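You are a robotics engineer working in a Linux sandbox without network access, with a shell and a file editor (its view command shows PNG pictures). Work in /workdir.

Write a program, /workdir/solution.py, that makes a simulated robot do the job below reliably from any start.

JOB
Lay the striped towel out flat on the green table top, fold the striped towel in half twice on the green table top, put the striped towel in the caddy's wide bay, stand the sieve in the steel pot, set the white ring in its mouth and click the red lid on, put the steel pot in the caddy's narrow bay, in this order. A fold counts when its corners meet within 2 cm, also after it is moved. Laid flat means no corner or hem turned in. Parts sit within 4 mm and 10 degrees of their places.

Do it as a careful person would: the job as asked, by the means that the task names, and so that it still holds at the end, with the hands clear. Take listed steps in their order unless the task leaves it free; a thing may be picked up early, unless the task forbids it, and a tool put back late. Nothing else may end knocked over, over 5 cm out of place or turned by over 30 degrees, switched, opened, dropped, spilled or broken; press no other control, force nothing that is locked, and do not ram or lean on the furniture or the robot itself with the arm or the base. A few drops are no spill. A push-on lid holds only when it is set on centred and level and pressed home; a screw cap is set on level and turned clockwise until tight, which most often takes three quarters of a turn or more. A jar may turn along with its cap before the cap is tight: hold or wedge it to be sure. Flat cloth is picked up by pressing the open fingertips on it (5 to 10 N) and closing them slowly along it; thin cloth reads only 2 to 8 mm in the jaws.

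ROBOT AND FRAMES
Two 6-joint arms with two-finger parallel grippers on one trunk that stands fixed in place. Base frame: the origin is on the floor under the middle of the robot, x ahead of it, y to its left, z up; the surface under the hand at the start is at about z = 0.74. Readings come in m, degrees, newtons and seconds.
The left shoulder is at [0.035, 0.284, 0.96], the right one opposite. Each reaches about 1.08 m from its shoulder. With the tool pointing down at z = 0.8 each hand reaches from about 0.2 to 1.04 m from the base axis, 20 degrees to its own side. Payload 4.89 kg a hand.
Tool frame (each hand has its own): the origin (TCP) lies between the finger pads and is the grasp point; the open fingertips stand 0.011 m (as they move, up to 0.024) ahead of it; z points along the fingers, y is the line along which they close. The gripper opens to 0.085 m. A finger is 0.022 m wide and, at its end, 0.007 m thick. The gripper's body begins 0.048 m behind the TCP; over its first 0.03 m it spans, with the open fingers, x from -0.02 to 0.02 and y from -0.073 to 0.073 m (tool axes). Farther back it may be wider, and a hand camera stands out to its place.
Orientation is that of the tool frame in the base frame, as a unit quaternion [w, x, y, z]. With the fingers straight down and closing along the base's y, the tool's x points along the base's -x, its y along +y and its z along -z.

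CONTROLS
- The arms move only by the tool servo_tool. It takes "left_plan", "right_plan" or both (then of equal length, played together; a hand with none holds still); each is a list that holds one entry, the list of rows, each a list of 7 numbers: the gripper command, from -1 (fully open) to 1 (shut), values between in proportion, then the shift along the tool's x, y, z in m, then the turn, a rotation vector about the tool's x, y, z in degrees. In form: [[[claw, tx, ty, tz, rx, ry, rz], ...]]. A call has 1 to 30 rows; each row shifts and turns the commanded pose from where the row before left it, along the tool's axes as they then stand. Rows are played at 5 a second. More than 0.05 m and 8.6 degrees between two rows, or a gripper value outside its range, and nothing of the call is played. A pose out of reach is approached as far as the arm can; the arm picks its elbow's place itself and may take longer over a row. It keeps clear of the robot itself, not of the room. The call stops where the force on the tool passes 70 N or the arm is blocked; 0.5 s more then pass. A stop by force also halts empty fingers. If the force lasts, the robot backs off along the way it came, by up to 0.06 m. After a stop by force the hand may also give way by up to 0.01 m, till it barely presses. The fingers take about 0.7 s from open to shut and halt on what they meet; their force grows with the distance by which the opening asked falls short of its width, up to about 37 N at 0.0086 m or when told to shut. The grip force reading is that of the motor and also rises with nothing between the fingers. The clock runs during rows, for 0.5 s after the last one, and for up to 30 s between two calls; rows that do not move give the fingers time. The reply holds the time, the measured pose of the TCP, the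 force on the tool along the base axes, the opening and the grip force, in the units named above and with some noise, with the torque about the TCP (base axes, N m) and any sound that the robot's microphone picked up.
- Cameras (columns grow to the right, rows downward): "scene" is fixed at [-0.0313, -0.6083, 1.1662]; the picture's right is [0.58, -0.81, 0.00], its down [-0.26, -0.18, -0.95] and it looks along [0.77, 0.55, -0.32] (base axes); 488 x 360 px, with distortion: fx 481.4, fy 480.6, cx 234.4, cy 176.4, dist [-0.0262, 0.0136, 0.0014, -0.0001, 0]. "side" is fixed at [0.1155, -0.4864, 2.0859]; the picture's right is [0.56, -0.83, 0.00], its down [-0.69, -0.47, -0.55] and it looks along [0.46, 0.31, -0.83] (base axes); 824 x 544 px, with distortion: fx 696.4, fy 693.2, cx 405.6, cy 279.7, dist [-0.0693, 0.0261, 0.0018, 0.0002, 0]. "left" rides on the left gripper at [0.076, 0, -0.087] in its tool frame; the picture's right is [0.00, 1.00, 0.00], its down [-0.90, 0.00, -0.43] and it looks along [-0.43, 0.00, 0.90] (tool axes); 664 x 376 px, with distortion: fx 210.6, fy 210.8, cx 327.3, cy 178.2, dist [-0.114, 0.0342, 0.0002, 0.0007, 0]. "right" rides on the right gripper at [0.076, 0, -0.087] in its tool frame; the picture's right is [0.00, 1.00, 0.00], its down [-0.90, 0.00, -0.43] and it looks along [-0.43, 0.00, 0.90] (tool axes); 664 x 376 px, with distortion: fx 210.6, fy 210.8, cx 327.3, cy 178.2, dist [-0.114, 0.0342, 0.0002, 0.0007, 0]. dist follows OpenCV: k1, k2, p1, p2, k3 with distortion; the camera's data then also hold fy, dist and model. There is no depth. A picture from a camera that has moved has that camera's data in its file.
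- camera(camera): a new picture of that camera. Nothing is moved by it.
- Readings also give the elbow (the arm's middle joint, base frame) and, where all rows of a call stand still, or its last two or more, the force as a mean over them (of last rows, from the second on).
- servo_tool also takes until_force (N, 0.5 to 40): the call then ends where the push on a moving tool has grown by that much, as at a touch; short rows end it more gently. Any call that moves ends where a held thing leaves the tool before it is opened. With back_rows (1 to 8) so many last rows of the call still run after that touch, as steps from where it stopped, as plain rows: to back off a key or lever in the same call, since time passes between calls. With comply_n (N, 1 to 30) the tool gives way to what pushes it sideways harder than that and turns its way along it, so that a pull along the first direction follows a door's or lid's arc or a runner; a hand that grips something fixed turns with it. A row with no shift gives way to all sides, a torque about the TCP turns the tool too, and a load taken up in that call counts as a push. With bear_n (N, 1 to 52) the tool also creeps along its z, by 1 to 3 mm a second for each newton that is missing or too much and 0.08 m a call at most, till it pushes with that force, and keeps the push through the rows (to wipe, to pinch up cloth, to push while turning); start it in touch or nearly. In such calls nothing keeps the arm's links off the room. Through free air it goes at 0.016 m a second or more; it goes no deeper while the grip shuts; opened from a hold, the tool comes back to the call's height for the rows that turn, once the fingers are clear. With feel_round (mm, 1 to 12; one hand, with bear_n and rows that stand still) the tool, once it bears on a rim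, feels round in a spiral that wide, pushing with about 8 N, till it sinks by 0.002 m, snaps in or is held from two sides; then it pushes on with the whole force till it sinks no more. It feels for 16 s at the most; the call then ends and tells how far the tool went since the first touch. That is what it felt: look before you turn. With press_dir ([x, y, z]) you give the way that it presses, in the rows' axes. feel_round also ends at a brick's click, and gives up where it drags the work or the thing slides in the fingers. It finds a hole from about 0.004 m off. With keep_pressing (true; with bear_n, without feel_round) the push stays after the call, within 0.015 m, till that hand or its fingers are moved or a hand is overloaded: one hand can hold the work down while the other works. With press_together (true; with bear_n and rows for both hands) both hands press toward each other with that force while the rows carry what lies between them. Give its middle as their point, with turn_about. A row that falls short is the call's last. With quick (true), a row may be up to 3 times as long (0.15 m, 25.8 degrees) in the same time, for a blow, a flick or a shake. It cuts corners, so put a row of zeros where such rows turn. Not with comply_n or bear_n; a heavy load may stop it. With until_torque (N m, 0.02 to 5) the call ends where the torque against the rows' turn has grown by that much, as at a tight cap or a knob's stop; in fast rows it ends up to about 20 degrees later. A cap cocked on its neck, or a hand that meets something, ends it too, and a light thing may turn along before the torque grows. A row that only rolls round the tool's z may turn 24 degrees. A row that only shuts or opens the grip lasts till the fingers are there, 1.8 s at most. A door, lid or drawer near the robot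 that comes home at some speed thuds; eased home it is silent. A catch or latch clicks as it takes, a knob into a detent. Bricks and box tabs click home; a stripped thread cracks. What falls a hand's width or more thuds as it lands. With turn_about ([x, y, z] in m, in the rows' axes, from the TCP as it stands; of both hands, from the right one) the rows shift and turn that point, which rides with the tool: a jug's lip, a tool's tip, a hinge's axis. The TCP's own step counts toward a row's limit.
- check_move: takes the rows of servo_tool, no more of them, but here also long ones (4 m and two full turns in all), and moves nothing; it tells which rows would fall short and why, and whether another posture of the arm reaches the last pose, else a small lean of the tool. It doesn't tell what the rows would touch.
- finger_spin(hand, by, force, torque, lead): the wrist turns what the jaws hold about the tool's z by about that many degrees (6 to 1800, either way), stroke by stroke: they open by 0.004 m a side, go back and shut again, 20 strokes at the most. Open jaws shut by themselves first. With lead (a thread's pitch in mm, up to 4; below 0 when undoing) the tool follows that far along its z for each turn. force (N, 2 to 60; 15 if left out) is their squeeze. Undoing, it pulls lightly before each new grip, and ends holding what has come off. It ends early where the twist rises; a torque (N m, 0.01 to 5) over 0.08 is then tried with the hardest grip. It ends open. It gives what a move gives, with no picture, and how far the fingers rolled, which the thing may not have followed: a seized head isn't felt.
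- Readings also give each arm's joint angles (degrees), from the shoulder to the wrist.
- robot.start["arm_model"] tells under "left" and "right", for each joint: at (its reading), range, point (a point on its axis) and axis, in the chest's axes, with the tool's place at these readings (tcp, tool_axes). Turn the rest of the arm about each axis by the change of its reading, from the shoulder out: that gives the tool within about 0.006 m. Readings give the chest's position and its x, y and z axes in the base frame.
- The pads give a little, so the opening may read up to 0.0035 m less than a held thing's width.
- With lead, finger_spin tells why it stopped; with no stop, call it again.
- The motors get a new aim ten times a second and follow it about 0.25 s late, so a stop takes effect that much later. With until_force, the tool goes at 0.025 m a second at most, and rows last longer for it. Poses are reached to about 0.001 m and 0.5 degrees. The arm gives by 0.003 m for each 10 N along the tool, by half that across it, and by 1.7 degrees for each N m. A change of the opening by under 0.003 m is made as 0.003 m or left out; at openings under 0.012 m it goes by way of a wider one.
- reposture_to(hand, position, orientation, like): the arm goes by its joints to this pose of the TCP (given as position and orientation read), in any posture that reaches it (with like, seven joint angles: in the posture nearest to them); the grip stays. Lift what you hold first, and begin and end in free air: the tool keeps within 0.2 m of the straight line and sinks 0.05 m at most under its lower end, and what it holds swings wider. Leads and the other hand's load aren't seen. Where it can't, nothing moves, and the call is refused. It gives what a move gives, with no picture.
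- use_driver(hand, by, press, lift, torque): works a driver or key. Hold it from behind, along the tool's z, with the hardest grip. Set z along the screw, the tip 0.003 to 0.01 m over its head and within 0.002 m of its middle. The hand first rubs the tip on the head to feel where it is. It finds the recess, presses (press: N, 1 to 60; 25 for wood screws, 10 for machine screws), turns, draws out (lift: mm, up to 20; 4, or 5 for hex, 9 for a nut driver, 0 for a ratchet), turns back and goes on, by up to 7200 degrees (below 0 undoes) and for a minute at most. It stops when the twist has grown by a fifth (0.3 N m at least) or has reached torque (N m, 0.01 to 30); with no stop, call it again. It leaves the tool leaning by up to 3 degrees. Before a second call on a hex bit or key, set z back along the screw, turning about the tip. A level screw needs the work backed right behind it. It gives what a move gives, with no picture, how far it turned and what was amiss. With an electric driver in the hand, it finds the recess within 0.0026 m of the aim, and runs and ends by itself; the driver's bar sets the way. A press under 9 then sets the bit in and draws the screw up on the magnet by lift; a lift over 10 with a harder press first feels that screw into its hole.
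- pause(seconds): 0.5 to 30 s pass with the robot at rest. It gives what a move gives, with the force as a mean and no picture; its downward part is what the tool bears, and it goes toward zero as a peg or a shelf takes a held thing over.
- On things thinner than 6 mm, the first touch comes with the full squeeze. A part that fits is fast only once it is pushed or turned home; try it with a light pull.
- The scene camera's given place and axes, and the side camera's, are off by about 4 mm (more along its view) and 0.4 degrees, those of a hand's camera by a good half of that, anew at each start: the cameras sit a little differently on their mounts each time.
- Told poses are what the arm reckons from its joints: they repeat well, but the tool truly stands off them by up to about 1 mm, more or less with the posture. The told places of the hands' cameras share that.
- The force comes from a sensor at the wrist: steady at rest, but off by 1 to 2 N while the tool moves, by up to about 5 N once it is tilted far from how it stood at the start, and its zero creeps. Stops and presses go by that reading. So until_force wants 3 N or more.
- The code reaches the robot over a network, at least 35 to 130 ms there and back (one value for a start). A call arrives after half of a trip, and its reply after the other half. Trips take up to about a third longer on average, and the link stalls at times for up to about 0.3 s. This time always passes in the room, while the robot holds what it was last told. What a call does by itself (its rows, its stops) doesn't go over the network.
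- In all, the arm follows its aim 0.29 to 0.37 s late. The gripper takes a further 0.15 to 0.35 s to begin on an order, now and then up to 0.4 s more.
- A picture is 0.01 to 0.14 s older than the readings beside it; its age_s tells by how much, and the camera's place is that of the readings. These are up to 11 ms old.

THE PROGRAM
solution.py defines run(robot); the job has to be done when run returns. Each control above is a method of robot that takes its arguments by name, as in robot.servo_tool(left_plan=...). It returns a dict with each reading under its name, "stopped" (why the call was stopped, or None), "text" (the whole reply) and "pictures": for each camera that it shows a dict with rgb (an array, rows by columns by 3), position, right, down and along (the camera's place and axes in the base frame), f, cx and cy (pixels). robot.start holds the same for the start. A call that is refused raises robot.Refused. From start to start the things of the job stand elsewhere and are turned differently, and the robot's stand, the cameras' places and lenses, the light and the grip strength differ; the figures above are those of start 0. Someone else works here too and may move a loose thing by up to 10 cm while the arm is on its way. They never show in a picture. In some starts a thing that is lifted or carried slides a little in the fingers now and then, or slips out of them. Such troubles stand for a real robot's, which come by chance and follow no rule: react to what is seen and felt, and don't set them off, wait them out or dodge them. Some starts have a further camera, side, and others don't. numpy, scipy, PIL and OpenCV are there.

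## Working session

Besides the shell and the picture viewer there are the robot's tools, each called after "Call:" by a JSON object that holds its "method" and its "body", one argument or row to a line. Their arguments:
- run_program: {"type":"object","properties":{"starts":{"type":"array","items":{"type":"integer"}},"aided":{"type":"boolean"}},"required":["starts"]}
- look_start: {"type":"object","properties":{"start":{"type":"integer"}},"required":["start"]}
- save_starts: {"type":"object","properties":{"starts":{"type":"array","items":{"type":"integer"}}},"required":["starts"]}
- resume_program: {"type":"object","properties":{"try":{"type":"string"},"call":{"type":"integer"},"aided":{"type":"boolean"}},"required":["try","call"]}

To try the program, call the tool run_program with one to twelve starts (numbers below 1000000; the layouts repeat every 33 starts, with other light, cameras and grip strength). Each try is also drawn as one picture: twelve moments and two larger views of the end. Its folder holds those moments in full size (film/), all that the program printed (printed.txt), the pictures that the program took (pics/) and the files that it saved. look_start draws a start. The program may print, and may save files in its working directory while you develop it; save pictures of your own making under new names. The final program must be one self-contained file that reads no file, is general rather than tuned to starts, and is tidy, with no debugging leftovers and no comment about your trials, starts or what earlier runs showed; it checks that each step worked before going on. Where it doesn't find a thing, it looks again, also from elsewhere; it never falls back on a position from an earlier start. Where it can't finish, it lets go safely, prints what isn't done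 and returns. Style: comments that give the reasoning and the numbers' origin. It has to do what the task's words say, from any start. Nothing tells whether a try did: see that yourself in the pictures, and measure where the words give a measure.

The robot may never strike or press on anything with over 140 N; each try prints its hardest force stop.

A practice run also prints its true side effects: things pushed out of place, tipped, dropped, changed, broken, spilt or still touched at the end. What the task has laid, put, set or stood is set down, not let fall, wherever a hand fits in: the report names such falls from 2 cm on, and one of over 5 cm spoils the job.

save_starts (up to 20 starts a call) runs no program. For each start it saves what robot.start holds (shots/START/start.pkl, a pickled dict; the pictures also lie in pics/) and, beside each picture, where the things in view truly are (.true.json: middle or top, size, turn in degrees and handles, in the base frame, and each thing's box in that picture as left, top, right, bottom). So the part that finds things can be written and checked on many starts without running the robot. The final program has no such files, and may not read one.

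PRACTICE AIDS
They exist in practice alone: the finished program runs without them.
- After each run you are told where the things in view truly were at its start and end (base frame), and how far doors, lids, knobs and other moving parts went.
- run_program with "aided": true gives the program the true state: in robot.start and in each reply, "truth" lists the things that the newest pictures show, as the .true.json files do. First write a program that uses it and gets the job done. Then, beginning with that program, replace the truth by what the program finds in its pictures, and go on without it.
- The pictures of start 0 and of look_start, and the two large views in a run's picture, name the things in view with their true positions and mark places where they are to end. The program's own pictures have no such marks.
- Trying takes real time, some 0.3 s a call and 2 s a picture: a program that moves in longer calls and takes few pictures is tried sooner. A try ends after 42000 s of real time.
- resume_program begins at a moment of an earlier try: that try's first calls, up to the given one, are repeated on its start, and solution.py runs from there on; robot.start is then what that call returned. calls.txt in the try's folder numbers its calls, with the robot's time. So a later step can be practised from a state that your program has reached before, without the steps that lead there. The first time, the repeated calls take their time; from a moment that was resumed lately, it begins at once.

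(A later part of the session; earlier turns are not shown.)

```bash
cd /workdir; cat src/e_parts_see.py src/y_main.py src/z_debug.py src/b_move.py
```

```text
# ----------------------------------------------------------------------------------------------
# Seeing the round parts and the caddy
# ----------------------------------------------------------------------------------------------

class Part:
    """A round part. `face` is the height of the circle that outlines it from above, `width` what
    the jaws close on, and `bite` how far the fingertips go down past its top."""

    def __init__(self, name, radius, face, height, width, bite):
        self.name, self.radius, self.face = name, radius, face
        self.height, self.width, self.bite = height, width, bite


# Measured on the parts. The sieve is held by its knob; the ring by its 8 mm flange alone, so that
# the fingertips stay over the pot's rim.
SIEVE = Part("sieve", 0.019, 0.006, 0.049, 0.012, 0.007)
RING = Part("ring", 0.024, 0.014, 0.014, 0.048, 0.0065)
LID = Part("lid", 0.027, 0.021, 0.021, 0.054, 0.015)
POT = Part("pot", 0.024, 0.056, 0.056, 0.048, 0.025)

# The caddy's outer size, rim and floor heights, and its divider and bays as offsets from its middle.
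CADDY_SIZE, CADDY_RIM, CADDY_FLOOR = 0.26, 0.032, 0.005
DIVIDER, NARROW_BAY, WIDE_BAY = 0.0525, 0.09, -0.037
WIDE_BAY_SIZE = (0.248, 0.174)

# The right hand works no further left than this, well away from the parked left one.
RIGHT_HANDS_SIDE = 0.15


def around(xy, half):
    return xy[0] - half, xy[0] + half, xy[1] - half, xy[1] + half


def band_share(view, layer, inner, outer):
    """For every place, the share of the band between two radii round it that lies on the layer."""
    n = int(view.px(outer)) + 1
    r = np.hypot(*np.mgrid[-n:n + 1, -n:n + 1]) * view.cell
    kernel = ((r >= inner) & (r <= outer)).astype(np.float32)
    share = cv2.filter2D(layer.astype(np.float32), -1, kernel / kernel.sum(), borderType=cv2.BORDER_CONSTANT)
    return np.clip(share, 0, 1)


def spot(picture, part, foot=TABLE_Z):
    """Where a part with its foot at that height is, to about 2 mm, or None.

    It is a disc of its own size and colour. The ring is light and has a hole. The pot has a grey rim
    round whatever it mirrors. Glare may bleach the sieve's disc, but some brass always shows.
    """
    view = Map(picture, foot + part.face, around(picture["position"], 0.33), 0.0015)
    grey = view.seen & (view.green > -0.9) & (view.green < 0.55) & (np.abs(view.warm) < 0.33)
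    other = view.seen & ~view.table & ~view.red
    colour = {SIEVE: other, POT: other, LID: view.seen & view.red, RING: grey & (view.light > -0.1)}[part]
    r = part.radius

    def share(layer, inner, outer, enough=1.0):
        return np.minimum(1, band_share(view, layer, inner, outer) / enough)

    score = share(colour, r - 0.0045, r - 0.0015) * share(~(grey if part is POT else colour), r + 0.002, r + 0.007)
    score *= share(~colour, 0, 0.45 * r, 0.3) if part is RING else share(colour, 0, 0.45 * r) ** 3
    if part is POT:
        score *= share(grey, r - 0.003, r - 0.001)
    if part is SIEVE:
        score *= share(view.brass, 0, 0.03, 0.03)
    if part is not LID:
        score *= share(view.table, r + 0.002, r + 0.012, 0.6)
    best = np.unravel_index(score.argmax(), score.shape)
    return view.place(best) if score[best] > 0.5 else None


def centre(picture, part, xy, foot=TABLE_Z):
    """The middle of the part's outline to about 0.2 mm, in a picture from right above it.

    Along each ray the edge is where the colour has gone half the way from the part's to the table's.
    The mix of channels is about zero for any grey, so that highlights on metal don't move the edge.
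    """
    mix = cv2.GaussianBlur(picture["rgb"].astype(np.float32), (0, 0), 0.5) @ np.float32(
        [1, -0.9, 0] if part is SIEVE else [0.5, -1, 0.5])
    rays = np.array([heading(a) for a in range(0, 360, 4)])
    radii = part.radius + np.linspace(-0.003, 0.004, 36)
    for _ in range(3):
        points = np.dstack([xy + rays[:, None] * radii[:, None], np.full((len(rays), len(radii)), foot + part.face)])
        profile = cv2.remap(mix, np.nan_to_num(project(picture, points)).astype(np.float32), None, cv2.INTER_LINEAR)
        inside, outside = profile[:, :5].mean(1), profile[:, -6:].mean(1)
        step = np.maximum(inside - outside, 1e-3)
        edge = radii[0] + np.clip((profile - outside[:, None]) / step[:, None], 0, 1).mean(1) * np.ptp(radii)
        # Rays that end on the floor or on a neighbour have less contrast, and are left out.
        good = step > 0.5 * np.median(step)
        model = np.column_stack([rays, np.ones(len(rays))])
        for _ in range(3):
            fit = np.linalg.lstsq(model[good], edge[good], rcond=None)[0]
            miss = np.abs(model @ fit - edge)
            good &= miss <= 3 * np.median(miss[good]) + 1e-4
        xy = xy + fit[:2]
    log('centre', part.name, xy, fit[2], good.mean(), miss[good].std())  #DBG
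    return xy


def stray_sieve(picture):
    """The middle of the brass that shows and the way from there to its farthest end, or None.

    What is under 5 mm wide is left out, as wood and green mix to brass along the caddy's outline. That
    may cut the stem, so the knob is joined to the disc again. The towel's yellow stains are paler.
    """
    view = Map(picture, TABLE_Z + SIEVE.radius, around(picture["position"], 0.25), 0.001)
    pieces = [view.xy[blob] for blob in blobs(grow(shrink(view.brass & view.seen, 2), 2), 0.00005 / view.cell ** 2)
              if np.percentile(view.warm[blob], 90) > 0.75 and blob.sum() * view.cell ** 2 < 0.003]
    if not pieces:
        return None
    largest = max(pieces, key=len).mean(0)
    brass = np.concatenate([p for p in pieces if dist(p.mean(0), largest) < SIEVE.height])
    middle = brass.mean(0)
    out = np.linalg.norm(brass - middle, axis=1)
    log('stray', middle, [len(p) for p in pieces], out.max())  #DBG
    return middle, brass[out > out.max() - 0.003].mean(0) - middle


class Caddy:
    """The caddy in a picture from above it: a brown square on the table, with a divider off its middle."""

    def __init__(self, picture):
        self.picture = picture
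        view = Map(picture, TABLE_Z + CADDY_RIM, (0.5, 1.26, -0.6, RIGHT_HANDS_SIDE + 0.1))
        wood = view.seen & (view.warm > 0.45) & (np.abs(view.green - 0.1) < 0.5) & view.top()
        squares = []
        for blob in blobs(grow(shrink(wood, 1), 1), 0.01 / view.cell ** 2):
            middle, size, angle = cv2.minAreaRect(outline(blob).astype(np.float32))
            squares.append((np.abs(np.array(size) * view.cell - CADDY_SIZE).max(), middle, angle))
        miss, middle, angle = min(squares, default=(1, None, None))
        log('caddy', miss)  #DBG
        self.found = bool(squares)
        self.whole = miss < 0.012
        if not self.found:
            return
        self.centre = view.place(middle)
        offsets, along = np.meshgrid(DIVIDER + np.linspace(-0.014, 0.014, 15), np.linspace(-0.1, 0.1, 50))

        def ridge(side):
            """How strongly a light line with dark flanks runs across the caddy on that side."""
            xy = self.centre + offsets[..., None] * side + along[..., None] * across(side)
            return np.ptp(np.median(view.sample(view.light, xy), 0)) * (view.sample(wood, xy).mean() > 0.5)

        self.narrow_side = max((heading(angle + a) for a in range(0, 360, 90)), key=ridge)
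        log('caddy', self.centre, self.narrow_side, np.array([ridge(heading(angle + a)) for a in range(0, 360, 90)]))  #DBG
        self.narrow_bay = self.centre + NARROW_BAY * self.narrow_side
        self.wide_bay = self.centre + WIDE_BAY * self.narrow_side

    def holds(self, places):
        """Whether all these places are within the wide bay's walls."""
        offsets = (places - self.wide_bay) @ np.array([across(self.narrow_side), self.narrow_side]).T
        return bool((np.abs(offsets) < np.array(WIDE_BAY_SIZE) / 2 + 0.004).all())

    def covers(self, xy):
        offsets = (xy - self.centre) @ np.array([across(self.narrow_side), self.narrow_side]).T
        return np.abs(offsets).max() < CADDY_SIZE / 2

    def rim(self):
        corners = [self.centre + CADDY_SIZE / 2 ** 0.5 * heading(bearing(self.narrow_side) + a)
                   for a in range(45, 406, 90)]
        return np.concatenate([np.linspace(a, b, 27) for a, b in zip(corners, corners[1:])])
# ----------------------------------------------------------------------------------------------
# The job
# ----------------------------------------------------------------------------------------------

def run(robot):
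    VAR.update(variant())  #DBG
    arms = Arms(robot)
    pot = PotJob(arms)
    towel = TowelJob(arms, pot.find_caddy)
    steps = [("folding the towel and putting it in the wide bay", towel.do, towel.put_down),
             ("putting the pot together", pot.assemble, pot.let_go),
             ("putting the pot in the narrow bay", pot.stow, pot.let_go)]
    for done, (_, step, let_go) in enumerate(steps):
        try:
            step()
        except (Trouble, robot.Refused) as trouble:
            print(f"Stopped, as {trouble}. Not done:", "; ".join(name for name, *_ in steps[done:]))
            log('TROUBLE', trouble)  #DBG
            arms.aim_at_readings()
            let_go()
            break
    else:
        print("The job is done.")
        log('DONE')  #DBG
    towel.park(*HANDS)
def draw_towel(t, corners=(), label='', marks=(), box=(0.58,1.14,-0.14,0.58), k=1.0):
    v=t.view; im=v.rgb[:,:,::-1].copy(); im[~v.seen]//=3
    im=cv2.resize(im,None,fx=k,fy=k,interpolation=cv2.INTER_CUBIC)
    P=lambda xy:(int(round(((xy[1]-v.origin[1])/v.cell+.5)*k-.5)),int(round(((xy[0]-v.origin[0])/v.cell+.5)*k-.5)))
    if t.found:
        cv2.polylines(im,[np.array([P(p) for p in t.rim])],True,(255,0,255),1)
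        for c in corners:
            cv2.line(im,P(c.xy),P(c.xy+0.03*c.short),(0,0,255),1); cv2.line(im,P(c.xy),P(c.xy+0.05*c.long),(0,255,255),1)
            cv2.putText(im,f'{c.score:.2f}',P(c.xy-0.02*c.inward-[0,0.02]),0,0.35,(0,0,0),1)
    for m in marks: cv2.circle(im,P(m),3,(0,0,255),1)
    a=P((box[0],box[2])); b=P((box[1],box[3])); im=im[max(a[1],0):b[1],max(a[0],0):b[0]].copy()
    cv2.putText(im,label,(3,12),0,0.4,(0,0,0),3); cv2.putText(im,label,(3,12),0,0.4,(0,255,255),1)
    return im


import time as _time, os as _os, json as _json
np.set_printoptions(precision=4, suppress=True, linewidth=200)
_DBG = {'n': 0, 't': 0.0, 'k': 0, 'quiet': False}
RESUME = False
VAR = {}
def log(*a):
    if _DBG['quiet']: return
    with open('log.txt', 'a') as f:
        print(*[np.round(x, 4).tolist() if isinstance(x, (np.ndarray, np.floating, float)) else x for x in a], file=f)
def dbg_call(arms, what, hands):
    r = arms.reply; _DBG['n'] += 1
    extra = [l for l in r['text'].split('\n') if not l.startswith(('left_', 'right_', 'chest', 'time_s')) and 'joints allow' not in l]
    log(f"[{_DBG['n']}] t={r['time_s']} +{r['time_s']-_DBG['t']:.1f} {what}", *[f"| {h[0]} {r[h+'_position']} e={np.round(1000*(arms.pose(h)[0]-arms.aim[h][0]),1).tolist()} F={np.round(arms.force(h),1).tolist()} w={r[h+'_gripper_width']}" for h in hands], *(['!!', r['stopped']] if r['stopped'] else []), *extra)
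    _DBG['t'] = r['time_s']
    if r['time_s'] > VAR.get('limit', 1e9): VAR['limit'] = 1e9; raise Trouble('dev time limit')
def dbg_picture(camera, r):
    _DBG['n'] += 1; log(f"[{_DBG['n']}] cam {camera}")
    _DBG['truth'] = {x['name']: x for x in r.get('truth', [])}
    for x in r.get('truth', []):
        if 'towel' in x['name'] and not _DBG.get('notowel'):
            c = np.array(x['own_corners']); d = lambda i, j: round(1000*dist(c[i], c[j]))
            log('   TRUE', c, 'open', x['lies_open'], 'top', x['top_z'], 'd01,23,03,12,02,13', [d(0,1), d(2,3), d(0,3), d(1,2), d(0,2), d(1,3)])
def dbg_truth(arms):
    if 'truth' in arms.robot.start: arms.picture('left')
def dbg_towel(t, name=''):
    _DBG['k'] += 1
    tr = _DBG.get('truth', {}).get('striped towel')
    cv2.imwrite(f"v{_DBG['n']:03d}.png", draw_towel(t, t.corners() if t.found else (), f"{_DBG['n']} {t.area/0.108:.2f}" if t.found else '', marks=tr['own_corners'] if tr else (), k=1.5))
_PN = {'sieve': 'brass sieve', 'ring': 'splash ring', 'lid': 'washer lid', 'pot': 'steel pot'}
def dbg_part(part, xy):
    t = _DBG.get('truth', {}).get(_PN[part.name])
    if t: log('   PART', part.name, 'err mm', np.round(1000*(xy - t['centre'][:2]), 1))
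def dbg_parts(arms):
    if 'truth' not in arms.robot.start: return
    arms.picture('right')
    for k, n in _PN.items():
        t = _DBG['truth'].get(n)
        if t: log('   TRUE', k, t['centre'], t['tilt'], t['foot_top_z'])
def dbg_pics(arms, cams):
    for c in cams:
        try: arms.picture(c)
        except Exception as e: log('nocam', c)
def dbg_corner(view, cloth, guess, corner, bare):
    tr = _DBG.get('truth', {}).get('striped towel')
    im = view.rgb[:, :, ::-1].copy(); k = 2
    im = cv2.resize(im, None, fx=k, fy=k, interpolation=cv2.INTER_CUBIC)
    P = lambda xy: (int(round(((xy[1]-view.origin[1])/view.cell+.5)*k-.5)), int(round(((xy[0]-view.origin[0])/view.cell+.5)*k-.5)))
    cv2.polylines(im, [np.array([P(p) for p in view.place(outline(cloth))])], True, (255, 0, 255), 1)
    cv2.circle(im, P(corner), 5, (0, 255, 255), 1)
    err = ''
    if tr:
        for c in tr['own_corners']: cv2.circle(im, P(c), 3, (0, 0, 255), 1)
        err = np.round(1000*min((corner - c[:2] for c in tr['own_corners']), key=np.linalg.norm))
    log('   corner', corner, 'vs guess', np.round(1000*(corner-guess)), 'vs true', err, 'bare', bare)
    cv2.imwrite(f"c{_DBG['n']:03d}.png", im)
def variant():
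    import fcntl
    try:
        with open('/tmp/ctr','r+') as f:
            fcntl.flock(f,fcntl.LOCK_EX); v=int(f.read()); f.seek(0); f.write(str(v+1))
        out=_json.load(open('/tmp/var.json')); out=out[v%len(out)]
    except Exception: out={}
    log(out); return out
# ----------------------------------------------------------------------------------------------
# Moving
# ----------------------------------------------------------------------------------------------

class To:
    """A waypoint. What is left out stays as it is; `rows` is the least time, in fifths of a second."""

    def __init__(self, p=None, axes=None, opening=None, rows=1):
        self.p, self.axes, self.opening, self.rows = p, axes, opening, rows


class Arms:
    """Turns waypoints in the base frame into servo_tool's rows and keeps the latest readings."""

    def __init__(self, robot):
        self.robot, self.reply = robot, robot.start
        self.aim = {}
        self.aim_at_readings()
        self.opening = {h: min(OPEN, self.width(h)) for h in HANDS}
        self.opening = {h: 0.0 if self.reply[h + '_gripper_force'] > 20 else self.opening[h] for h in HANDS}  #DBG

    def aim_at_readings(self):
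        self.aim.update({h: self.pose(h) for h in HANDS})

    def pose(self, hand):
        w, x, y, z = self.reply[hand + "_orientation"]
        return np.array(self.reply[hand + "_position"]), Rotation.from_quat([x, y, z, w]).as_matrix()

    def width(self, hand):
        return self.reply[hand + "_gripper_width"]

    def force(self, hand):
        return np.array(self.reply.get(hand + "_mean force", self.reply[hand + "_ft_force"]))

    def heard(self):
        return " ".join(line for line in self.reply["text"].splitlines() if line.startswith("heard"))

    def picture(self, camera):
        reply = self.robot.camera(camera=camera)
        dbg_picture(camera, reply)  #DBG
        return reply["pictures"][camera]

    def pause(self, seconds=0.5):
        self.reply = self.robot.pause(seconds=seconds)
        dbg_call(self, 'pause', HANDS)  #DBG

    def rows(self, ways, quick):
        """The rows for {hand: [To, ...]}, with the hands' legs in step; the aims go along with them.

        Tilt and yaw are blended apart, which keeps the wrist off its stop, and wherever a pose on the
        way would be out of reach the hand leans until it isn't.
        """
        # A little under servo_tool's limits of 0.05 m and 8.6 degrees a row; quick rows may be longer.
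        step, swing = (0.09, 20.0) if quick else (0.045, 8.3)
        rows = {h: [] for h in ways}

        def play(goals):
            spins = {h: Rotation.from_matrix(self.aim[h][1].T @ g[1]).as_rotvec(degrees=True) for h, g in goals.items()}
            count = max(1, int(np.ceil(max(dist(s, 0) for s in spins.values()) / swing)))
            for hand, (p, axes, opening) in goals.items():
                shift, now = (p - self.aim[hand][0]) / count, self.aim[hand][1]
                for width in np.linspace(self.opening[hand], opening, count + 1)[1:]:
                    claw = np.clip(1 - 2 * width / OPEN, -1, 1)
                    rows[hand].append([float(v) for v in (claw, *(now.T @ shift), *(spins[hand] / count))])
                    now = now @ Rotation.from_rotvec(spins[hand] / count, degrees=True).as_matrix()
                self.aim[hand], self.opening[hand] = (p, axes), opening

        for i in range(max(map(len, ways.values()))):
            legs, count = {}, 1
            for hand, way in ways.items():
                to = way[i] if i < len(way) else To()
                start = (*self.aim[hand], self.opening[hand])
                end = [old if new is None else np.asarray(new, float)
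                       for old, new in zip(start, (to.p, to.axes, to.opening))]
                legs[hand] = [np.hstack([p, *tilt_and_yaw(hand, p, axes), width]) for p, axes, width in (start, end)]
                change = legs[hand][1] - legs[hand][0]
                twist = np.hypot(np.degrees(dist(change[3:6], 0)), change[6])
                count = max(count, to.rows, int(np.ceil(max(dist(change[:3], 0) / step, 1.1 * twist / swing))))
            for part in np.linspace(0, 1, count + 1)[1:]:
                goals = {}
                for hand, (start, end) in legs.items():
                    x = start + part * (end - start)
                    axes = Rotation.from_rotvec(x[3:6]).as_matrix() @ hand_axes(x[6])
                    goals[hand] = x[:3], within_reach(hand, x[:3], axes, spare=0.006), x[7]
                play(goals)
        return rows

    def move(self, ways, **options):
        """Plays {hand: [To, ...]}. True if nothing cut the move short."""
        rows = self.rows(ways, options.get("quick"))
        whole = True
        for first in range(0, len(next(iter(rows.values()))), 30):
            plans = {h + "_plan": [r[first:first + 30]] for h, r in rows.items()}
            self.reply = self.robot.servo_tool(**plans, **options)
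            dbg_call(self, f'{len(next(iter(plans.values()))[0])} rows {options or ""}', ways)  #DBG
            if self.reply["stopped"] or "out of reach" in self.reply["text"]:
                whole = False
                break
        for hand in ways:
            # Rows go on from the robot's last aim, not from the reading, so the aim is only taken
            # from the reading where the two have parted by more than the arm's lag.
            p, axes = self.pose(hand)
            off = dist(p, self.aim[hand][0])
            twist = np.degrees(Rotation.from_matrix(axes.T @ self.aim[hand][1]).magnitude())
            if "bear_n" in options:
                self.aim[hand] = p + 0.0003 * options["bear_n"] * axes[:, 2], self.aim[hand][1]
            elif not whole or off > 0.008 or twist > 3:
                self.aim[hand] = p, axes
                whole = False
        return whole
```

```bash
cd /workdir; cat src/a_geom.py; cut -c1-260 runs/056_start8/log.txt; ls runs/056_start8 runs/056_start8/pics; cat runs/056_start8/printed.txt | tail -30
```

```text
"""Folds the striped towel twice and lays it in the caddy's wide bay, then puts sieve, ring and lid on
the steel pot and stands that in the narrow bay.

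The towel is hung by a corner, laid out from a long hem with both hands, and folded by hems that are
drawn a little over the table's edge, where they can be taken by their faces without a crease. The
round parts are measured from right above and seated by feel. Only the hand cameras are used. Every
step is checked by a look or a touch, and done over if it hasn't worked.
"""

import cv2
import numpy as np
from scipy.spatial.transform import Rotation

# ----------------------------------------------------------------------------------------------
# Geometry. Lengths are in m, angles in degrees, all in the base frame.
# ----------------------------------------------------------------------------------------------

HANDS = ("left", "right")
TABLE_Z = 0.74                     # given with the task; every contact with the top is made by force
UP = np.array([0.0, 0.0, 1.0])
DOWN = np.diag([-1.0, 1.0, -1.0])  # fingers down, closing along y, camera on the robot's side
OPEN = 0.085
EYE = np.array([0.076, 0.0, -0.087])    # a hand's camera in its tool frame

# From the arm model: where each arm's first axis meets shoulder height, the sideways offset of the
# wrist, the two wrist links (the second with the hand), the upper arm and the forearm.
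ARM_BASE = {"left": np.array([0.06, 0.42, 0.96]), "right": np.array([0.06, -0.42, 0.96])}
WRIST_OFFSET, WRIST_LINK, HAND_LENGTH = 0.127, 0.1, 0.242
UPPER_ARM, FOREARM = 0.425, 0.392
ARM_SPAN = 0.805                   # keeps the elbow some 20 degrees short of straight


class Trouble(Exception):
    """A step can't be finished; the text says what is amiss."""


def unit(v):
    v = np.asarray(v, float)
    return v / max(np.linalg.norm(v), 1e-9)


def dist(a, b):
    return float(np.linalg.norm(np.asarray(a, float) - np.asarray(b, float)))


def heading(deg):
    return np.array([np.cos(np.radians(deg)), np.sin(np.radians(deg))])


def bearing(v):
    return float(np.degrees(np.arctan2(v[1], v[0])))


def across(v):
    """v turned a quarter turn anticlockwise."""
    return np.array([-v[1], v[0]])


def wrap(deg, period=360.0):
    return (deg + period / 2) % period - period / 2


def at(xy, z):
    return np.array([xy[0], xy[1], z], float)


def turn(axis, deg):
    return Rotation.from_rotvec(unit(axis) * np.radians(deg)).as_matrix()


def hand_axes(yaw=0.0, lean=0.0, toward=None):
    """Fingers down, turned by yaw, then leant so that they point to the bearing `toward`.

    Without `toward` the lean is about the closing line, which keeps both fingertips level.
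    """
    h = heading(yaw if toward is None else toward)
    return turn([h[1], -h[0], 0], lean) @ turn(UP, yaw) @ DOWN


def tip_length(opening):
    """How far the fingertips stand ahead of the TCP: a 57 mm link, fitted to 0.011 and 0.024."""
    s = opening / 2 / 0.057 - 0.11
    return 0.024 - 0.057 * (1 - np.sqrt(1 - s * s))


def radial(hand, p):
    return bearing(np.asarray(p)[:2] - ARM_BASE[hand][:2])


def arm_heading(hand, p):
    """The bearing of upper arm and forearm; the wrist stands off their plane, toward the other arm."""
    swing = np.degrees(np.arcsin(min(1.0, WRIST_OFFSET / dist(p[:2], ARM_BASE[hand][:2]))))
    return radial(hand, p) + (swing if hand == "left" else -swing)


def arm_plane(hand, p, axes):
    """For a pose of the TCP: the way from shoulder to wrist, and the wrist's link, as (ahead, up)."""
    wrist = np.asarray(p) - HAND_LENGTH * axes[:, 2]
    along = heading(arm_heading(hand, wrist))
    link = unit(np.cross(axes[:, 2], at(across(along), 0)))
    return [np.array([v[:2] @ along, v[2]]) for v in (wrist - ARM_BASE[hand] - WRIST_LINK * link, link)]


def reaches(hand, p, axes, spare=0.0):
    """Whether upper arm and forearm span the way to the wrist for this pose of the TCP."""
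    return dist(arm_plane(hand, p, axes)[0], 0) < ARM_SPAN + spare


def wrist_pitch(hand, p, axes):
    """The angle of the wrist's first joint for this pose of the TCP; the joint ends at 273 degrees."""
    way, link = arm_plane(hand, p, axes)
    span = dist(way, 0)
    inner = np.arccos(min(1, (FOREARM ** 2 + span ** 2 - UPPER_ARM ** 2) / (2 * FOREARM * span)))
    return 90 - bearing(way) + np.degrees(inner) + bearing(link)


def within_reach(hand, p, axes, spare=0.0):
    """The axes, leant away from the shoulder by as little as it takes to get to p."""
    pivot = at(-across(heading(radial(hand, p))), 0)
    for lean in range(90):
        if reaches(hand, p, turn(pivot, lean) @ axes, spare):
            return turn(pivot, lean) @ axes
    return axes


def carry_pose(hand, p, yaw=0.0):
    """The most upright pose at p."""
    return np.array(p, float), within_reach(hand, p, hand_axes(yaw))


def view_pose(hand, xy, height):
    """The most upright pose that points at xy on the table from as far off as `height` is."""
    pivot = at(-across(heading(radial(hand, xy))), 0)
    for lean in range(60):
        axes = turn(pivot, lean) @ DOWN
        p = at(xy, TABLE_Z) - (height - TABLE_Z) * axes[:, 2]
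        if reaches(hand, p, axes):
            break
    return p, axes


def tilt_and_yaw(hand, p, axes):
    """An orientation as its tilt from straight down (a rotation vector) and its yaw. The last joint
    turns 175 degrees to each side of the arm's own heading, so the yaw is counted from there."""
    tilt = unit(np.cross(-UP, axes[:, 2])) * np.arccos(np.clip(-axes[2, 2], -1, 1))
    upright = Rotation.from_rotvec(-tilt).as_matrix() @ axes
    ahead = arm_heading(hand, p)
    return tilt, ahead + wrap(bearing(upright[:, 1]) - 90 - ahead)


def project(picture, points):
    """Pixels of points in a picture; NaN behind the camera or far outside its field."""
    d = np.asarray(points, float) - picture["position"]
    depth = d @ picture["along"]
    depth = np.where(depth > 1e-3, depth, np.nan)
    x, y = d @ picture["right"] / depth, d @ picture["down"] / depth
    k1, k2, p1, p2, k3 = picture["dist"]
    r2 = x * x + y * y
    k = np.where(r2 < 4.5, 1 + r2 * (k1 + r2 * (k2 + r2 * k3)), np.nan)
    u = x * k + 2 * p1 * x * y + p2 * (r2 + 2 * x * x)
    v = y * k + p1 * (r2 + 2 * y * y) + 2 * p2 * x * y
    return np.stack([picture["cx"] + picture["f"] * u, picture["cy"] + picture["fy"] * v], -1)


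{'kind': 'rim', 'off': [0.0, -0.025]}
[1] t=1.2 +1.2 2 rows {'quick': True} | l [0.6001, 0.4207, 1.02] e=[0.1, 0.7, 0.0] F=[-0.6, -0.1, 0.2] w=0.0851
caddy 0.002
caddy [0.881, -0.201] [-0.0, -1.0] [0.013899999670684338, 0.061500001698732376, 0.48249998688697815, 0.06780000030994415]
caddy 0.09
caddy [0.847, -0.178] [-1.0, 0.0] [0.010200000368058681, 0.09440000355243683, 0.0, 0.0]
[2] t=3.2 +2.0 5 rows {'quick': True} | r [0.8572, -0.2006, 1.0336] e=[0.2, 0.4, 0.6] F=[-0.4, -0.2, 0.2] w=0.0851
[3] cam right
caddy 0.002
caddy [0.903, -0.201] [-0.0, -1.0] [0.08079999685287476, 0.018799999728798866, 0.06610000133514404, 0.7226999998092651]
[4] t=4.7 +1.5 3 rows {'quick': True} | r [0.756, -0.22, 0.9733] e=[0.0, 0.0, 0.3] F=[-0.6, -0.1, 0.2] w=0.0851
[5] cam right
[6] t=6.5 +1.8 3 rows {'quick': True} | r [0.7911, -0.0713, 0.889] e=[0.2, 0.3, 0.0] F=[0.1, -0.3, -0.1] w=0.0851
[7] cam right
centre pot [0.7159, -0.0709] 0.0241 1.0 0.0001
   PART pot err mm [-0.1, -0.9]
[8] t=8.1 +1.6 3 rows {'quick': True} | r [0.7112, -0.2111, 0.839] e=[-0.2, -0.0, 0.0] F=[-0.2, 0.5, 0.9] w=0.0851
[9] cam right
[10] t=9.5 +1.4 2 rows {'quick': True} | r [0.7643, -0.2361, 0.8391] e=[0.2, -0.3, 0.1] F=[0.3, 0.3, 0.2] w=0.0851
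[11] cam right
[12] t=10.9 +1.4 2 rows {'quick': True} | r [0.8027, -0.2525, 0.8396] e=[0.5, 0.2, 0.6] F=[-0.1, -0.4, -0.1] w=0.0851
[13] cam right
centre sieve [0.7262, -0.2522] 0.0193 1.0 0.0001
   PART sieve err mm [-0.8, -1.2]
[14] t=14.0 +3.1 9 rows  | r [0.7263, -0.2519, 0.8198] e=[0.1, 0.3, -0.2] F=[-0.3, 0.1, -0.5] w=0.0275
[15] t=15.3 +1.3 1 rows {'until_force': 4} | r [0.7261, -0.2517, 0.8063] e=[-0.1, 0.5, 0.1] F=[-0.1, 0.7, 0.5] w=0.0275
[16] t=17.5 +2.2 3 rows  | r [0.726, -0.2517, 0.8063] e=[-0.2, 0.5, 0.1] F=[-0.2, 0.7, 0.4] w=0.0121
[17] t=19.8 +2.3 18 rows  | r [0.717, -0.1116, 0.8874] e=[1.1, -15.7, -0.6] F=[-0.6, 0.3, 0.2] w=0.0 !! stopped in row 9 (right hand): the held thing left the tool; the commanded pose is now the measured one stopped in row 9 (right hand): the held thing left t
[18] t=21.8 +2.0 6 rows {'quick': True} | r [0.7916, -0.0959, 0.9535] e=[-0.3, 0.0, 0.5] F=[-0.2, -0.1, -0.4] w=0.0851
[19] cam right
DROP ([0.724, -0.149, 0.764], 0)
[20] t=23.5 +1.7 4 rows {'quick': True} | r [0.802, -0.2526, 0.8387] e=[-0.2, -0.4, -0.3] F=[-0.2, 0.4, -0.1] w=0.0851
[21] cam right
[22] t=25.1 +1.6 3 rows {'quick': True} | r [0.7991, -0.1508, 0.8386] e=[-0.5, 0.4, -0.4] F=[-0.2, 0.1, -0.4] w=0.0851
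[23] cam right
centre sieve [0.7238, -0.15] 0.0194 1.0 0.0001
   PART sieve err mm [-0.2, -1.0]
[24] t=27.8 +2.7 7 rows  | r [0.7235, -0.1502, 0.8196] e=[-0.3, -0.2, -0.4] F=[-0.7, 0.3, -0.3] w=0.0284
[25] t=29.1 +1.3 1 rows {'until_force': 4} | r [0.7238, -0.1502, 0.8062] e=[-0.0, -0.2, -0.2] F=[0.4, -0.1, -0.1] w=0.0284
[26] t=31.1 +2.0 3 rows  | r [0.7239, -0.1502, 0.8061] e=[0.1, -0.2, -0.3] F=[0.1, -0.3, -0.4] w=0.0117
[27] t=32.7 +1.6 27 rows  | r [0.7224, -0.1442, 0.885] e=[6.5, -48.3, -3.0] F=[0.0, 0.1, -0.1] w=0.0 !! stopped in row 4 (right hand): the held thing left the tool; the commanded pose is now the measured one stopped in row 4 (right hand): the held thing left t
[28] t=34.1 +1.4 3 rows {'quick': True} | r [0.7913, -0.0954, 0.953] e=[-0.6, 0.5, -0.0] F=[0.1, -0.1, -0.3] w=0.0847
[29] cam right
DROP ([0.702, -0.164, 0.764], 0)
[30] t=35.6 +1.5 3 rows {'quick': True} | r [0.7996, -0.1501, 0.8393] e=[-0.2, -0.1, 0.3] F=[0.2, 0.3, -0.2] w=0.0847
[31] cam right
[32] t=37.0 +1.4 2 rows {'quick': True} | r [0.7776, -0.1651, 0.8389] e=[0.0, -0.2, -0.1] F=[0.0, 0.3, 0.3] w=0.0847
[33] cam right
centre sieve [0.7012, -0.1643] 0.0194 1.0 0.0001
   PART sieve err mm [-0.8, -0.3]
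[34] t=39.7 +2.7 7 rows  | r [0.7011, -0.1639, 0.8194] e=[-0.1, 0.4, -0.6] F=[-0.2, 0.6, 0.2] w=0.0279
[35] t=41.0 +1.3 1 rows {'until_force': 4} | r [0.7011, -0.1638, 0.8066] e=[-0.1, 0.5, 0.0] F=[0.2, 0.1, -0.2] w=0.0279
[36] t=43.0 +2.0 3 rows  | r [0.7011, -0.1638, 0.8067] e=[-0.1, 0.5, 0.1] F=[0.1, 0.1, -0.2] w=0.0121
[37] t=48.2 +5.2 19 rows  | r [0.7163, -0.0958, 0.888] e=[0.4, 0.1, 0.0] F=[-0.0, -0.6, -0.2] w=0.0405
[38] t=50.2 +2.0 6 rows {'quick': True} | r [0.7921, -0.0961, 0.953] e=[0.2, -0.2, -0.0] F=[-0.5, 0.8, -1.3] w=0.0851
[39] cam right
DROP ([0.715, -0.12, 0.764], 0)
[40] t=52.3 +2.1 6 rows {'quick': True} | r [0.7163, -0.1471, 0.889] e=[0.4, -0.2, 0.0] F=[0.0, 0.7, 0.6] w=0.0851
[41] cam right
centre pot [0.7139, -0.0685] 0.024 0.9222 0.0001
   PART pot err mm [-2.1, 0.5]
[42] t=55.5 +3.2 11 rows {'quick': True} | r [0.714, 0.0075, 0.8888] e=[0.1, -0.0, -0.2] F=[-0.2, -0.4, -0.4] w=0.0851
[43] cam right
centre pot [0.7178, -0.0683] 0.0241 0.9556 0.0001
   PART pot err mm [1.8, 0.7]
bias [-0.0001, -0.002]
[44] t=56.9 +1.4 2 rows {'quick': True} | r [0.7166, 0.0076, 0.8892] e=[0.7, -0.0, 0.2] F=[0.3, -0.8, 0.2] w=0.0851
[45] cam right
centre pot [0.7179, -0.0684] 0.024 0.9667 0.0001
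   PART pot err mm [-0.0, 0.6]
knob 0.0
[46] t=58.5 +1.6 3 rows {'quick': True} | r [0.7013, -0.088, 0.8393] e=[0.1, 0.3, 0.3] F=[-0.5, -0.1, -0.1] w=0.0851
[47] cam right
[48] t=59.9 +1.4 2 rows {'quick': True} | r [0.7176, -0.0428, 0.8388] e=[0.3, 0.2, -0.2] F=[-0.3, -0.5, -0.2] w=0.0851
[49] cam right
centre sieve [0.7171, -0.1193] 0.0195 1.0 0.0001
   PART sieve err mm [0.1, 0.6]
[50] t=63.0 +3.1 9 rows  | r [0.7149, -0.1194, 0.8195] e=[-0.2, -0.0, -0.5] F=[-0.1, 0.4, 0.1] w=0.0275
[51] t=64.3 +1.3 1 rows {'until_force': 4} | r [0.7152, -0.1192, 0.8067] e=[0.1, 0.2, 0.2] F=[0.3, 0.4, -0.3] w=0.0275
[52] t=66.2 +1.9 3 rows  | r [0.7152, -0.1192, 0.8067] e=[0.1, 0.2, 0.2] F=[0.4, 0.4, -0.2] w=0.0117
[53] t=69.0 +2.8 10 rows {'quick': False} | r [0.7162, 0.0077, 0.8886] e=[0.2, 0.1, -0.4] F=[0.3, -0.1, -0.5] w=0.0117
[54] cam right
centre pot [0.7178, -0.0684] 0.024 0.9444 0.0001
   PART pot err mm [-0.2, 0.5]
[55] t=71.0 +2.0 5 rows  | r [0.716, -0.0681, 0.8666] e=[0.2, 0.2, -0.4] F=[-0.1, -0.6, -0.5] w=0.0117
[56] t=73.8 +2.8 2 rows {'until_force': 4} | r [0.7163, -0.0682, 0.8172] e=[0.5, 0.1, 0.1] F=[-0.5, 0.4, 0.3] w=0.0117
gap sieve 0.0065
[57] t=75.4 +1.6 1 rows  | r [0.7162, -0.0683, 0.8172] e=[0.4, -0.0, 0.1] F=[-0.4, 0.4, 0.4] w=0.0165
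[58] t=76.8 +1.4 3 rows  | r [0.7163, -0.0682, 0.85] e=[0.5, 0.1, 0.0] F=[0.4, 0.4, -0.5] w=0.0165
[59] t=78.3 +1.5 4 rows {'quick': True} | r [0.7164, 0.0077, 0.8882] e=[0.6, 0.2, -0.8] F=[0.0, -0.4, -0.3] w=0.0165
[60] cam right
centre pot [0.7179, -0.0684] 0.0242 1.0 0.0001
   PART pot err mm [-0.1, 0.5]
knob 0.9216
[61] t=80.2 +1.9 4 rows {'quick': True} | r [0.7283, -0.2344, 0.8471] e=[-0.1, -0.3, 0.1] F=[0.3, 0.4, 0.2] w=0.0165
[62] cam right
centre ring [0.7303, -0.3092] 0.0241 1.0 0.0001
   PART ring err mm [0.3, 0.8]
[63] t=84.2 +4.0 14 rows  | r [0.7285, -0.3093, 0.7826] e=[0.2, -0.1, 0.4] F=[-0.6, -0.1, 0.5] w=0.064
[64] t=85.5 +1.3 1 rows {'until_force': 4} | r [0.7285, -0.3092, 0.7688] e=[0.2, 0.0, 0.6] F=[-0.3, -0.5, 0.0] w=0.064
[65] t=88.2 +2.7 3 rows  | r [0.7285, -0.3092, 0.7689] e=[0.2, 0.0, 0.7] F=[-0.3, -0.4, 0.2] w=0.0473
[66] t=90.8 +2.6 16 rows {'quick': False} | r [0.7231, -0.1713, 0.8846] e=[7.2, -178.8, -4.4] F=[0.1, 0.1, -0.3] w=0.0 !! stopped in row 9 (right hand): the held thing left the tool; the commanded pose is now the measured one heard: thud stopped in row 9 (righ
[67] cam right
[68] t=93.2 +2.4 7 rows {'quick': False} | r [0.7565, -0.2202, 0.9725] e=[0.5, -0.2, -0.5] F=[0.0, -0.1, -0.1] w=0.0
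[69] cam right
[70] t=97.0 +3.8 13 rows {'quick': False} | r [0.7148, 0.0061, 0.888] e=[-0.2, 0.6, -1.0] F=[0.3, 0.4, 0.3] w=0.0
[71] cam right
centre pot [0.7182, -0.0683] 0.0242 0.9444 0.0001
   PART pot err mm [0.3, 0.6]
[72] t=99.0 +2.0 1 rows  | r [0.7149, 0.0059, 0.8882] e=[-0.1, 0.4, -0.8] F=[0.3, 0.2, 0.2] w=0.0605
[73] t=100.4 +1.4 3 rows  | r [0.7145, 0.0059, 0.9177] e=[-0.5, 0.4, -0.5] F=[-0.3, 0.6, -0.2] w=0.0605
[74] t=101.5 +1.1 2 rows {'quick': True} | r [0.7161, 0.0074, 0.8966] e=[-0.2, -0.2, -0.4] F=[-0.7, -0.1, 0.0] w=0.0601
[75] cam right
[76] t=102.9 +1.4 2 rows {'quick': True} | r [0.7176, 0.0081, 0.8966] e=[-0.1, 0.6, -0.4] F=[-0.3, 0.1, 0.1] w=0.0605
[77] cam right
centre ring [0.718, -0.0681] 0.0233 0.9444 0.0001
   PART ring err mm [-8.0, 137.8]
[78] t=105.3 +2.4 7 rows  | r [0.716, -0.0682, 0.8385] e=[-0.0, 0.0, -0.7] F=[0.0, 0.3, -0.1] w=0.0323
[79] t=106.7 +1.4 1 rows {'until_force': 4} | r [0.7159, -0.0683, 0.8236] e=[-0.1, -0.1, -0.2] F=[-0.2, 0.0, -0.4] w=0.0323
[80] t=108.7 +2.0 6 rows {'bear_n': 8} | r [0.7164, -0.0683, 0.8191] e=[0.4, -0.1, -4.7] F=[-1.7, -0.6, 6.5] w=0.0323
[81] t=109.7 +1.0 1 rows  | r [0.7163, -0.0683, 0.8192] e=[-0.1, 0.0, 0.1] F=[-1.1, -0.3, 2.9] w=0.0323
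proud ring -0.008
[82] t=110.8 +1.1 2 rows  | r [0.7152, -0.0679, 0.8654] e=[-0.8, 0.3, -1.8] F=[-0.2, -0.3, -0.4] w=0.0323
[83] t=112.4 +1.6 4 rows {'quick': True} | r [0.6332, -0.2465, 0.8531] e=[-0.8, 0.0, -0.9] F=[0.4, 0.4, -0.8] w=0.0323
[84] cam right
centre lid [0.6343, -0.3228] 0.0268 0.9778 0.0001
   PART lid err mm [0.3, 1.1]
[85] t=114.8 +2.4 5 rows  | r [0.6321, -0.3232, 0.7867] e=[-0.2, -0.3, -1.4] F=[0.2, 0.0, 0.2] w=0.0704
[86] t=116.4 +1.6 1 rows {'until_force': 4} | r [0.6315, -0.3229, 0.7659] e=[-0.8, -0.0, -1.6] F=[-0.3, -0.3, 0.0] w=0.0704
[87] t=119.0 +2.6 3 rows  | r [0.6316, -0.3229, 0.7662] e=[-0.7, -0.0, -1.3] F=[-0.0, 0.1, 0.0] w=0.0537
[88] t=122.5 +3.5 13 rows {'quick': False} | r [0.7158, 0.0079, 0.8953] e=[-0.2, 0.1, -1.7] F=[0.4, -0.1, -0.3] w=0.0537
[89] cam right
centre ring [0.7181, -0.0683] 0.0233 0.9889 0.0001
   PART ring err mm [-7.9, 137.6]
[90] t=124.5 +2.0 5 rows  | r [0.7159, -0.0684, 0.8334] e=[-0.2, 0.0, -1.7] F=[0.2, -0.7, 0.3] w=0.0537
[91] t=126.4 +1.9 1 rows {'until_force': 4} | r [0.7162, -0.0683, 0.8134] e=[0.1, 0.1, 4.5] F=[0.0, 0.2, 2.1] w=0.0537 !! stopped in row 1 (right hand): the force on the tool changed by as much as was asked; the commanded pose now lies on the row's line, as fa
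gap lid 0.0002
[92] t=128.4 +2.0 6 rows {'bear_n': 22} | r [0.7164, -0.0683, 0.8122] e=[0.2, 0.0, -1.2] F=[-4.0, -1.4, 17.8] w=0.0537 heard: snap
[93] t=129.4 +1.0 1 rows  | r [0.7164, -0.0683, 0.8122] e=[0.0, 0.0, -0.0] F=[-0.9, 2.0, 9.0] w=0.0537
[94] t=131.2 +1.8 1 rows  | r [0.7164, -0.0683, 0.8122] e=[0.0, 0.0, -0.0] F=[-0.0, 0.5, 0.4] w=0.0664
[95] t=132.6 +1.4 3 rows  | r [0.7164, -0.0693, 0.8461] e=[0.0, -1.0, -3.9] F=[0.7, -0.1, -0.1] w=0.0664
[96] t=134.1 +1.5 4 rows {'quick': True} | r [0.7156, 0.0076, 0.8964] e=[-0.7, 0.0, -4.6] F=[1.1, 0.2, 0.6] w=0.0664
[97] cam right
[98] t=135.5 +1.4 2 rows {'quick': True} | r [0.7181, 0.0074, 0.8969] e=[-0.5, -0.4, -4.1] F=[0.7, 0.4, 0.4] w=0.0664
[99] cam right
centre lid [0.7183, -0.0682] 0.0267 1.0 0.0
   PART lid err mm [-0.7, 0.7]
[100] t=137.7 +2.2 6 rows {'quick': True} | r [0.8787, -0.2015, 1.0289] e=[-0.3, -0.5, -4.1] F=[-0.1, 0.3, 0.0] w=0.0851
[101] cam right
caddy 0.004
caddy [0.904, -0.201] [-0.0, -1.0] [0.013399999588727951, 0.06599999964237213, 0.7652000188827515, 0.08139999955892563]
[102] t=140.3 +2.6 4 rows {'quick': True} | r [0.792, -0.0682, 0.8968] e=[-0.3, 0.1, -4.2] F=[0.1, -0.5, 0.0] w=0.0851
[103] cam right
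centre lid [0.7162, -0.0702] 0.0268 1.0 0.0001
   PART lid err mm [-0.9, 0.8]
[104] t=143.5 +3.2 5 rows  | r [0.716, -0.0684, 0.8312] e=[-0.1, -0.2, -3.9] F=[0.3, 0.5, 0.4] w=0.0704
[105] t=145.0 +1.5 1 rows {'until_force': 4} | r [0.7161, -0.0684, 0.813] e=[-0.0, -0.2, -4.0] F=[-0.1, 0.3, 0.7] w=0.0704
[106] t=147.7 +2.7 3 rows  | r [0.7161, -0.0685, 0.8132] e=[-0.0, -0.3, -3.8] F=[0.0, 0.3, 0.9] w=0.0539
[107] t=150.8 +3.1 12 rows  | r [0.9043, -0.2887, 0.8558] e=[0.4, 0.3, -4.4] F=[-0.2, 0.0, -1.5] w=0.0539
[108] t=153.4 +2.6 1 rows {'until_force': 4} | r [0.9048, -0.289, 0.8181] e=[0.9, 0.0, 1.5] F=[-0.1, 0.0, 0.4] w=0.0539 !! stopped in row 1 (right hand): the force on the tool changed by as much as was asked; the commanded pose now lies on the row's line, as f
floor -0.0001
[109] t=155.0 +1.6 1 rows  | r [0.9049, -0.289, 0.8182] e=[0.1, 0.0, 0.1] F=[-0.1, -0.1, 0.1] w=0.066
[110] t=156.4 +1.4 3 rows  | r [0.9046, -0.2888, 0.8505] e=[-0.2, 0.2, 0.5] F=[0.2, -0.4, 0.2] w=0.066
[111] t=158.0 +1.6 4 rows {'quick': True} | r [0.9786, -0.289, 0.906] e=[-1.3, -0.1, -0.0] F=[0.8, -0.2, -0.7] w=0.066
[112] cam right
[113] cam right
   TRUE sieve [0.906, -0.288, 0.773] 0 [0.749, 0.798]
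   TRUE ring [0.724, -0.206, 0.747] 0 [0.74, 0.754]
   TRUE lid [0.905, -0.289, 0.802] 0 [0.792, 0.813]
   TRUE pot [0.905, -0.289, 0.773] 0 [0.745, 0.801]
DONE
runs/056_start8:
calls.txt
film
film.png
log.txt
pics
printed.txt
solution.py

runs/056_start8/pics:
000_left.json
000_left.png
000_right.json
000_right.png
000_scene.json
000_scene.png
000_side.json
000_side.png
003_right.json
003_right.png
005_right.json
005_right.png
008_right.json
008_right.png
010_right.json
010_right.png
012_right.json
012_right.png
014_right.json
014_right.png
022_right.json
022_right.png
024_right.json
024_right.png
027_right.json
027_right.png
034_right.json
034_right.png
036_right.json
036_right.png
039_right.json
039_right.png
047_right.json
047_right.png
049_right.json
049_right.png
052_right.json
052_right.png
054_right.json
054_right.png
056_right.json
056_right.png
058_right.json
058_right.png
065_right.json
065_right.png
072_right.json
072_right.png
074_right.json
074_right.png
081_right.json
081_right.png
083_right.json
083_right.png
086_right.json
086_right.png
090_right.json
090_right.png
093_right.json
093_right.png
101_right.json
101_right.png
108_right.json
108_right.png
117_right.json
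117_right.png
119_right.json
119_right.png
122_right.json
122_right.png
124_right.json
124_right.png
135_right.json
135_right.png
136_right.json
136_right.png
```

```bash
cd /workdir; ls runs | sed 's/_start.*//' | sort | uniq -c | tr '\n' ';'; echo; tail -5 runs/055_start391/calls.txt | cut -c1-300; echo; for f in $(grep -l "held thing left" runs/*/log.txt); do python3 - "$f" <<'E'
import sys,re
L=open(sys.argv[1]).read().split('\n'); out=[]; prev=None
for l in L:
    m=re.search(r'\| r .*? w=([\d.]+)',l)
    if 'held thing left' in l: out.append((l.split()[0],l.split()[1],prev))
    if m: prev=m.group(1)
print(sys.argv[1],out)
E
done; echo; grep -l "centre lid" runs/*/log.txt | wc -l; df -h /workdir | tail -1
```

```text
      1 003;      6 004;     12 005;      2 006;      4 007;      3 008;      2 009;      2 010;      2 011;      8 012;     10 013;      1 014;      1 015;      1 016;      1 017;      1 018;     12 019;     12 020;     12 021;      1 022;     12 023;     12 024;     12 025;     12 026;     12 027;      1 028;      1 029;      1 030;      1 031;      1 032;     12 033;      1 034;      1 035;      1 036;     12 037;     12 038;      1 039;      6 040;      1 041;      1 042;      1 043;     10 044;      6 045;      1 046;      1 047;      1 048;     12 049;      1 050;      1 051;     12 052;     12 053;     12 054;     12 055;     12 056;
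193 369.7 s servo_tool
194 369.8 s camera
195 371.8 s servo_tool
196 371.9 s camera
197 375.1 s servo_tool

runs/005_start1/log.txt [('[28]', 't=60.9', '0.002'), ('[29]', 't=64.5', '0.0016')]
runs/005_start10/log.txt [('[23]', 't=48.9', '0.0083')]
runs/005_start16/log.txt [('[28]', 't=65.8', '0.0012')]
runs/005_start22/log.txt [('[34]', 't=78.5', '0.0018')]
runs/005_start26/log.txt [('[24]', 't=54.0', '0.0851')]
runs/005_start5/log.txt [('[38]', 't=89.4', '0.0011')]
runs/019_start3/log.txt [('[52]', 't=118.4', '0.0852')]
runs/020_start1/log.txt [('[33]', 't=75.3', '0.0853')]
runs/020_start12/log.txt [('[58]', 't=138.6', '0.0851')]
runs/020_start22/log.txt [('[79]', 't=187.2', '0.0024')]
runs/020_start4/log.txt [('[51]', 't=120.5', '0.0446')]
runs/020_start6/log.txt [('[15]', 't=30.9', '0.0013')]
runs/021_start1/log.txt [('[23]', 't=49.0', '0.0396')]
runs/021_start26/log.txt [('[64]', 't=107.2', '0.0848')]
runs/021_start4/log.txt [('[115]', 't=210.8', '0.0851')]
runs/024_start1/log.txt [('[33]', 't=70.0', '0.0404')]
runs/024_start22/log.txt [('[52]', 't=113.9', '0.0007')]
runs/024_start4/log.txt [('[15]', 't=29.2', '0.0033')]
runs/024_start6/log.txt [('[110]', 't=177.1', '0.0007')]
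runs/024_start9/log.txt [('[50]', 't=121.4', '0.0048')]
runs/025_start215/log.txt [('[405]', 't=785.6', '0.0399')]
runs/025_start218/log.txt [('[136]', 't=279.2', '0.0075'), ('[154]', 't=329.4', '0.0029')]
runs/026_start232/log.txt [('[92]', 't=161.8', '0.0851')]
runs/026_start250/log.txt [('[46]', 't=103.7', '0.0853')]
runs/027_start268/log.txt [('[35]', 't=73.4', '0.0024')]
runs/027_start277/log.txt [('[281]', 't=548.2', '0.0012')]
runs/033_start314/log.txt [('[211]', 't=402.5', '0.0119')]
runs/033_start321/log.txt [('[41]', 't=98.5', '0.0852'), ('[84]', 't=191.2', '0.0015')]
runs/033_start325/log.txt [('[8]', 't=12.8', '0.0852')]
runs/033_start327/log.txt [('[60]', 't=143.5', '0.0848')]
runs/037_start331/log.txt [('[404]', 't=805.0', '0.0015')]
runs/041_start333/log.txt [('[6]', 't=151.6', '0.0853'), ('[22]', 't=177.0', '0.0853')]
runs/042_start333/log.txt [('[7]', 't=163.0', '0.0853'), ('[14]', 't=175.1', '0.0853'), ('[23]', 't=188.8', '0.0853')]
runs/044_start3/log.txt [('[21]', 't=30.4', '0.012'), ('[39]', 't=56.2', '0.012')]
runs/044_start6/log.txt [('[21]', 't=29.7', '0.0115')]
runs/045_start1/log.txt [('[11]', 't=14.6', '0.012')]
runs/049_start215/log.txt [('[7]', 't=10.2', '0.0851')]
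runs/052_start362/log.txt [('[65]', 't=123.9', '0.002')]
runs/056_start26/log.txt [('[40]', 't=61.9', '0.0115')]
runs/056_start8/log.txt [('[17]', 't=19.8', '0.0121'), ('[27]', 't=32.7', '0.0117'), ('[66]', 't=90.8', '0.0473')]

105
/dev/vda        252G  3.3G   78G   5% /
```

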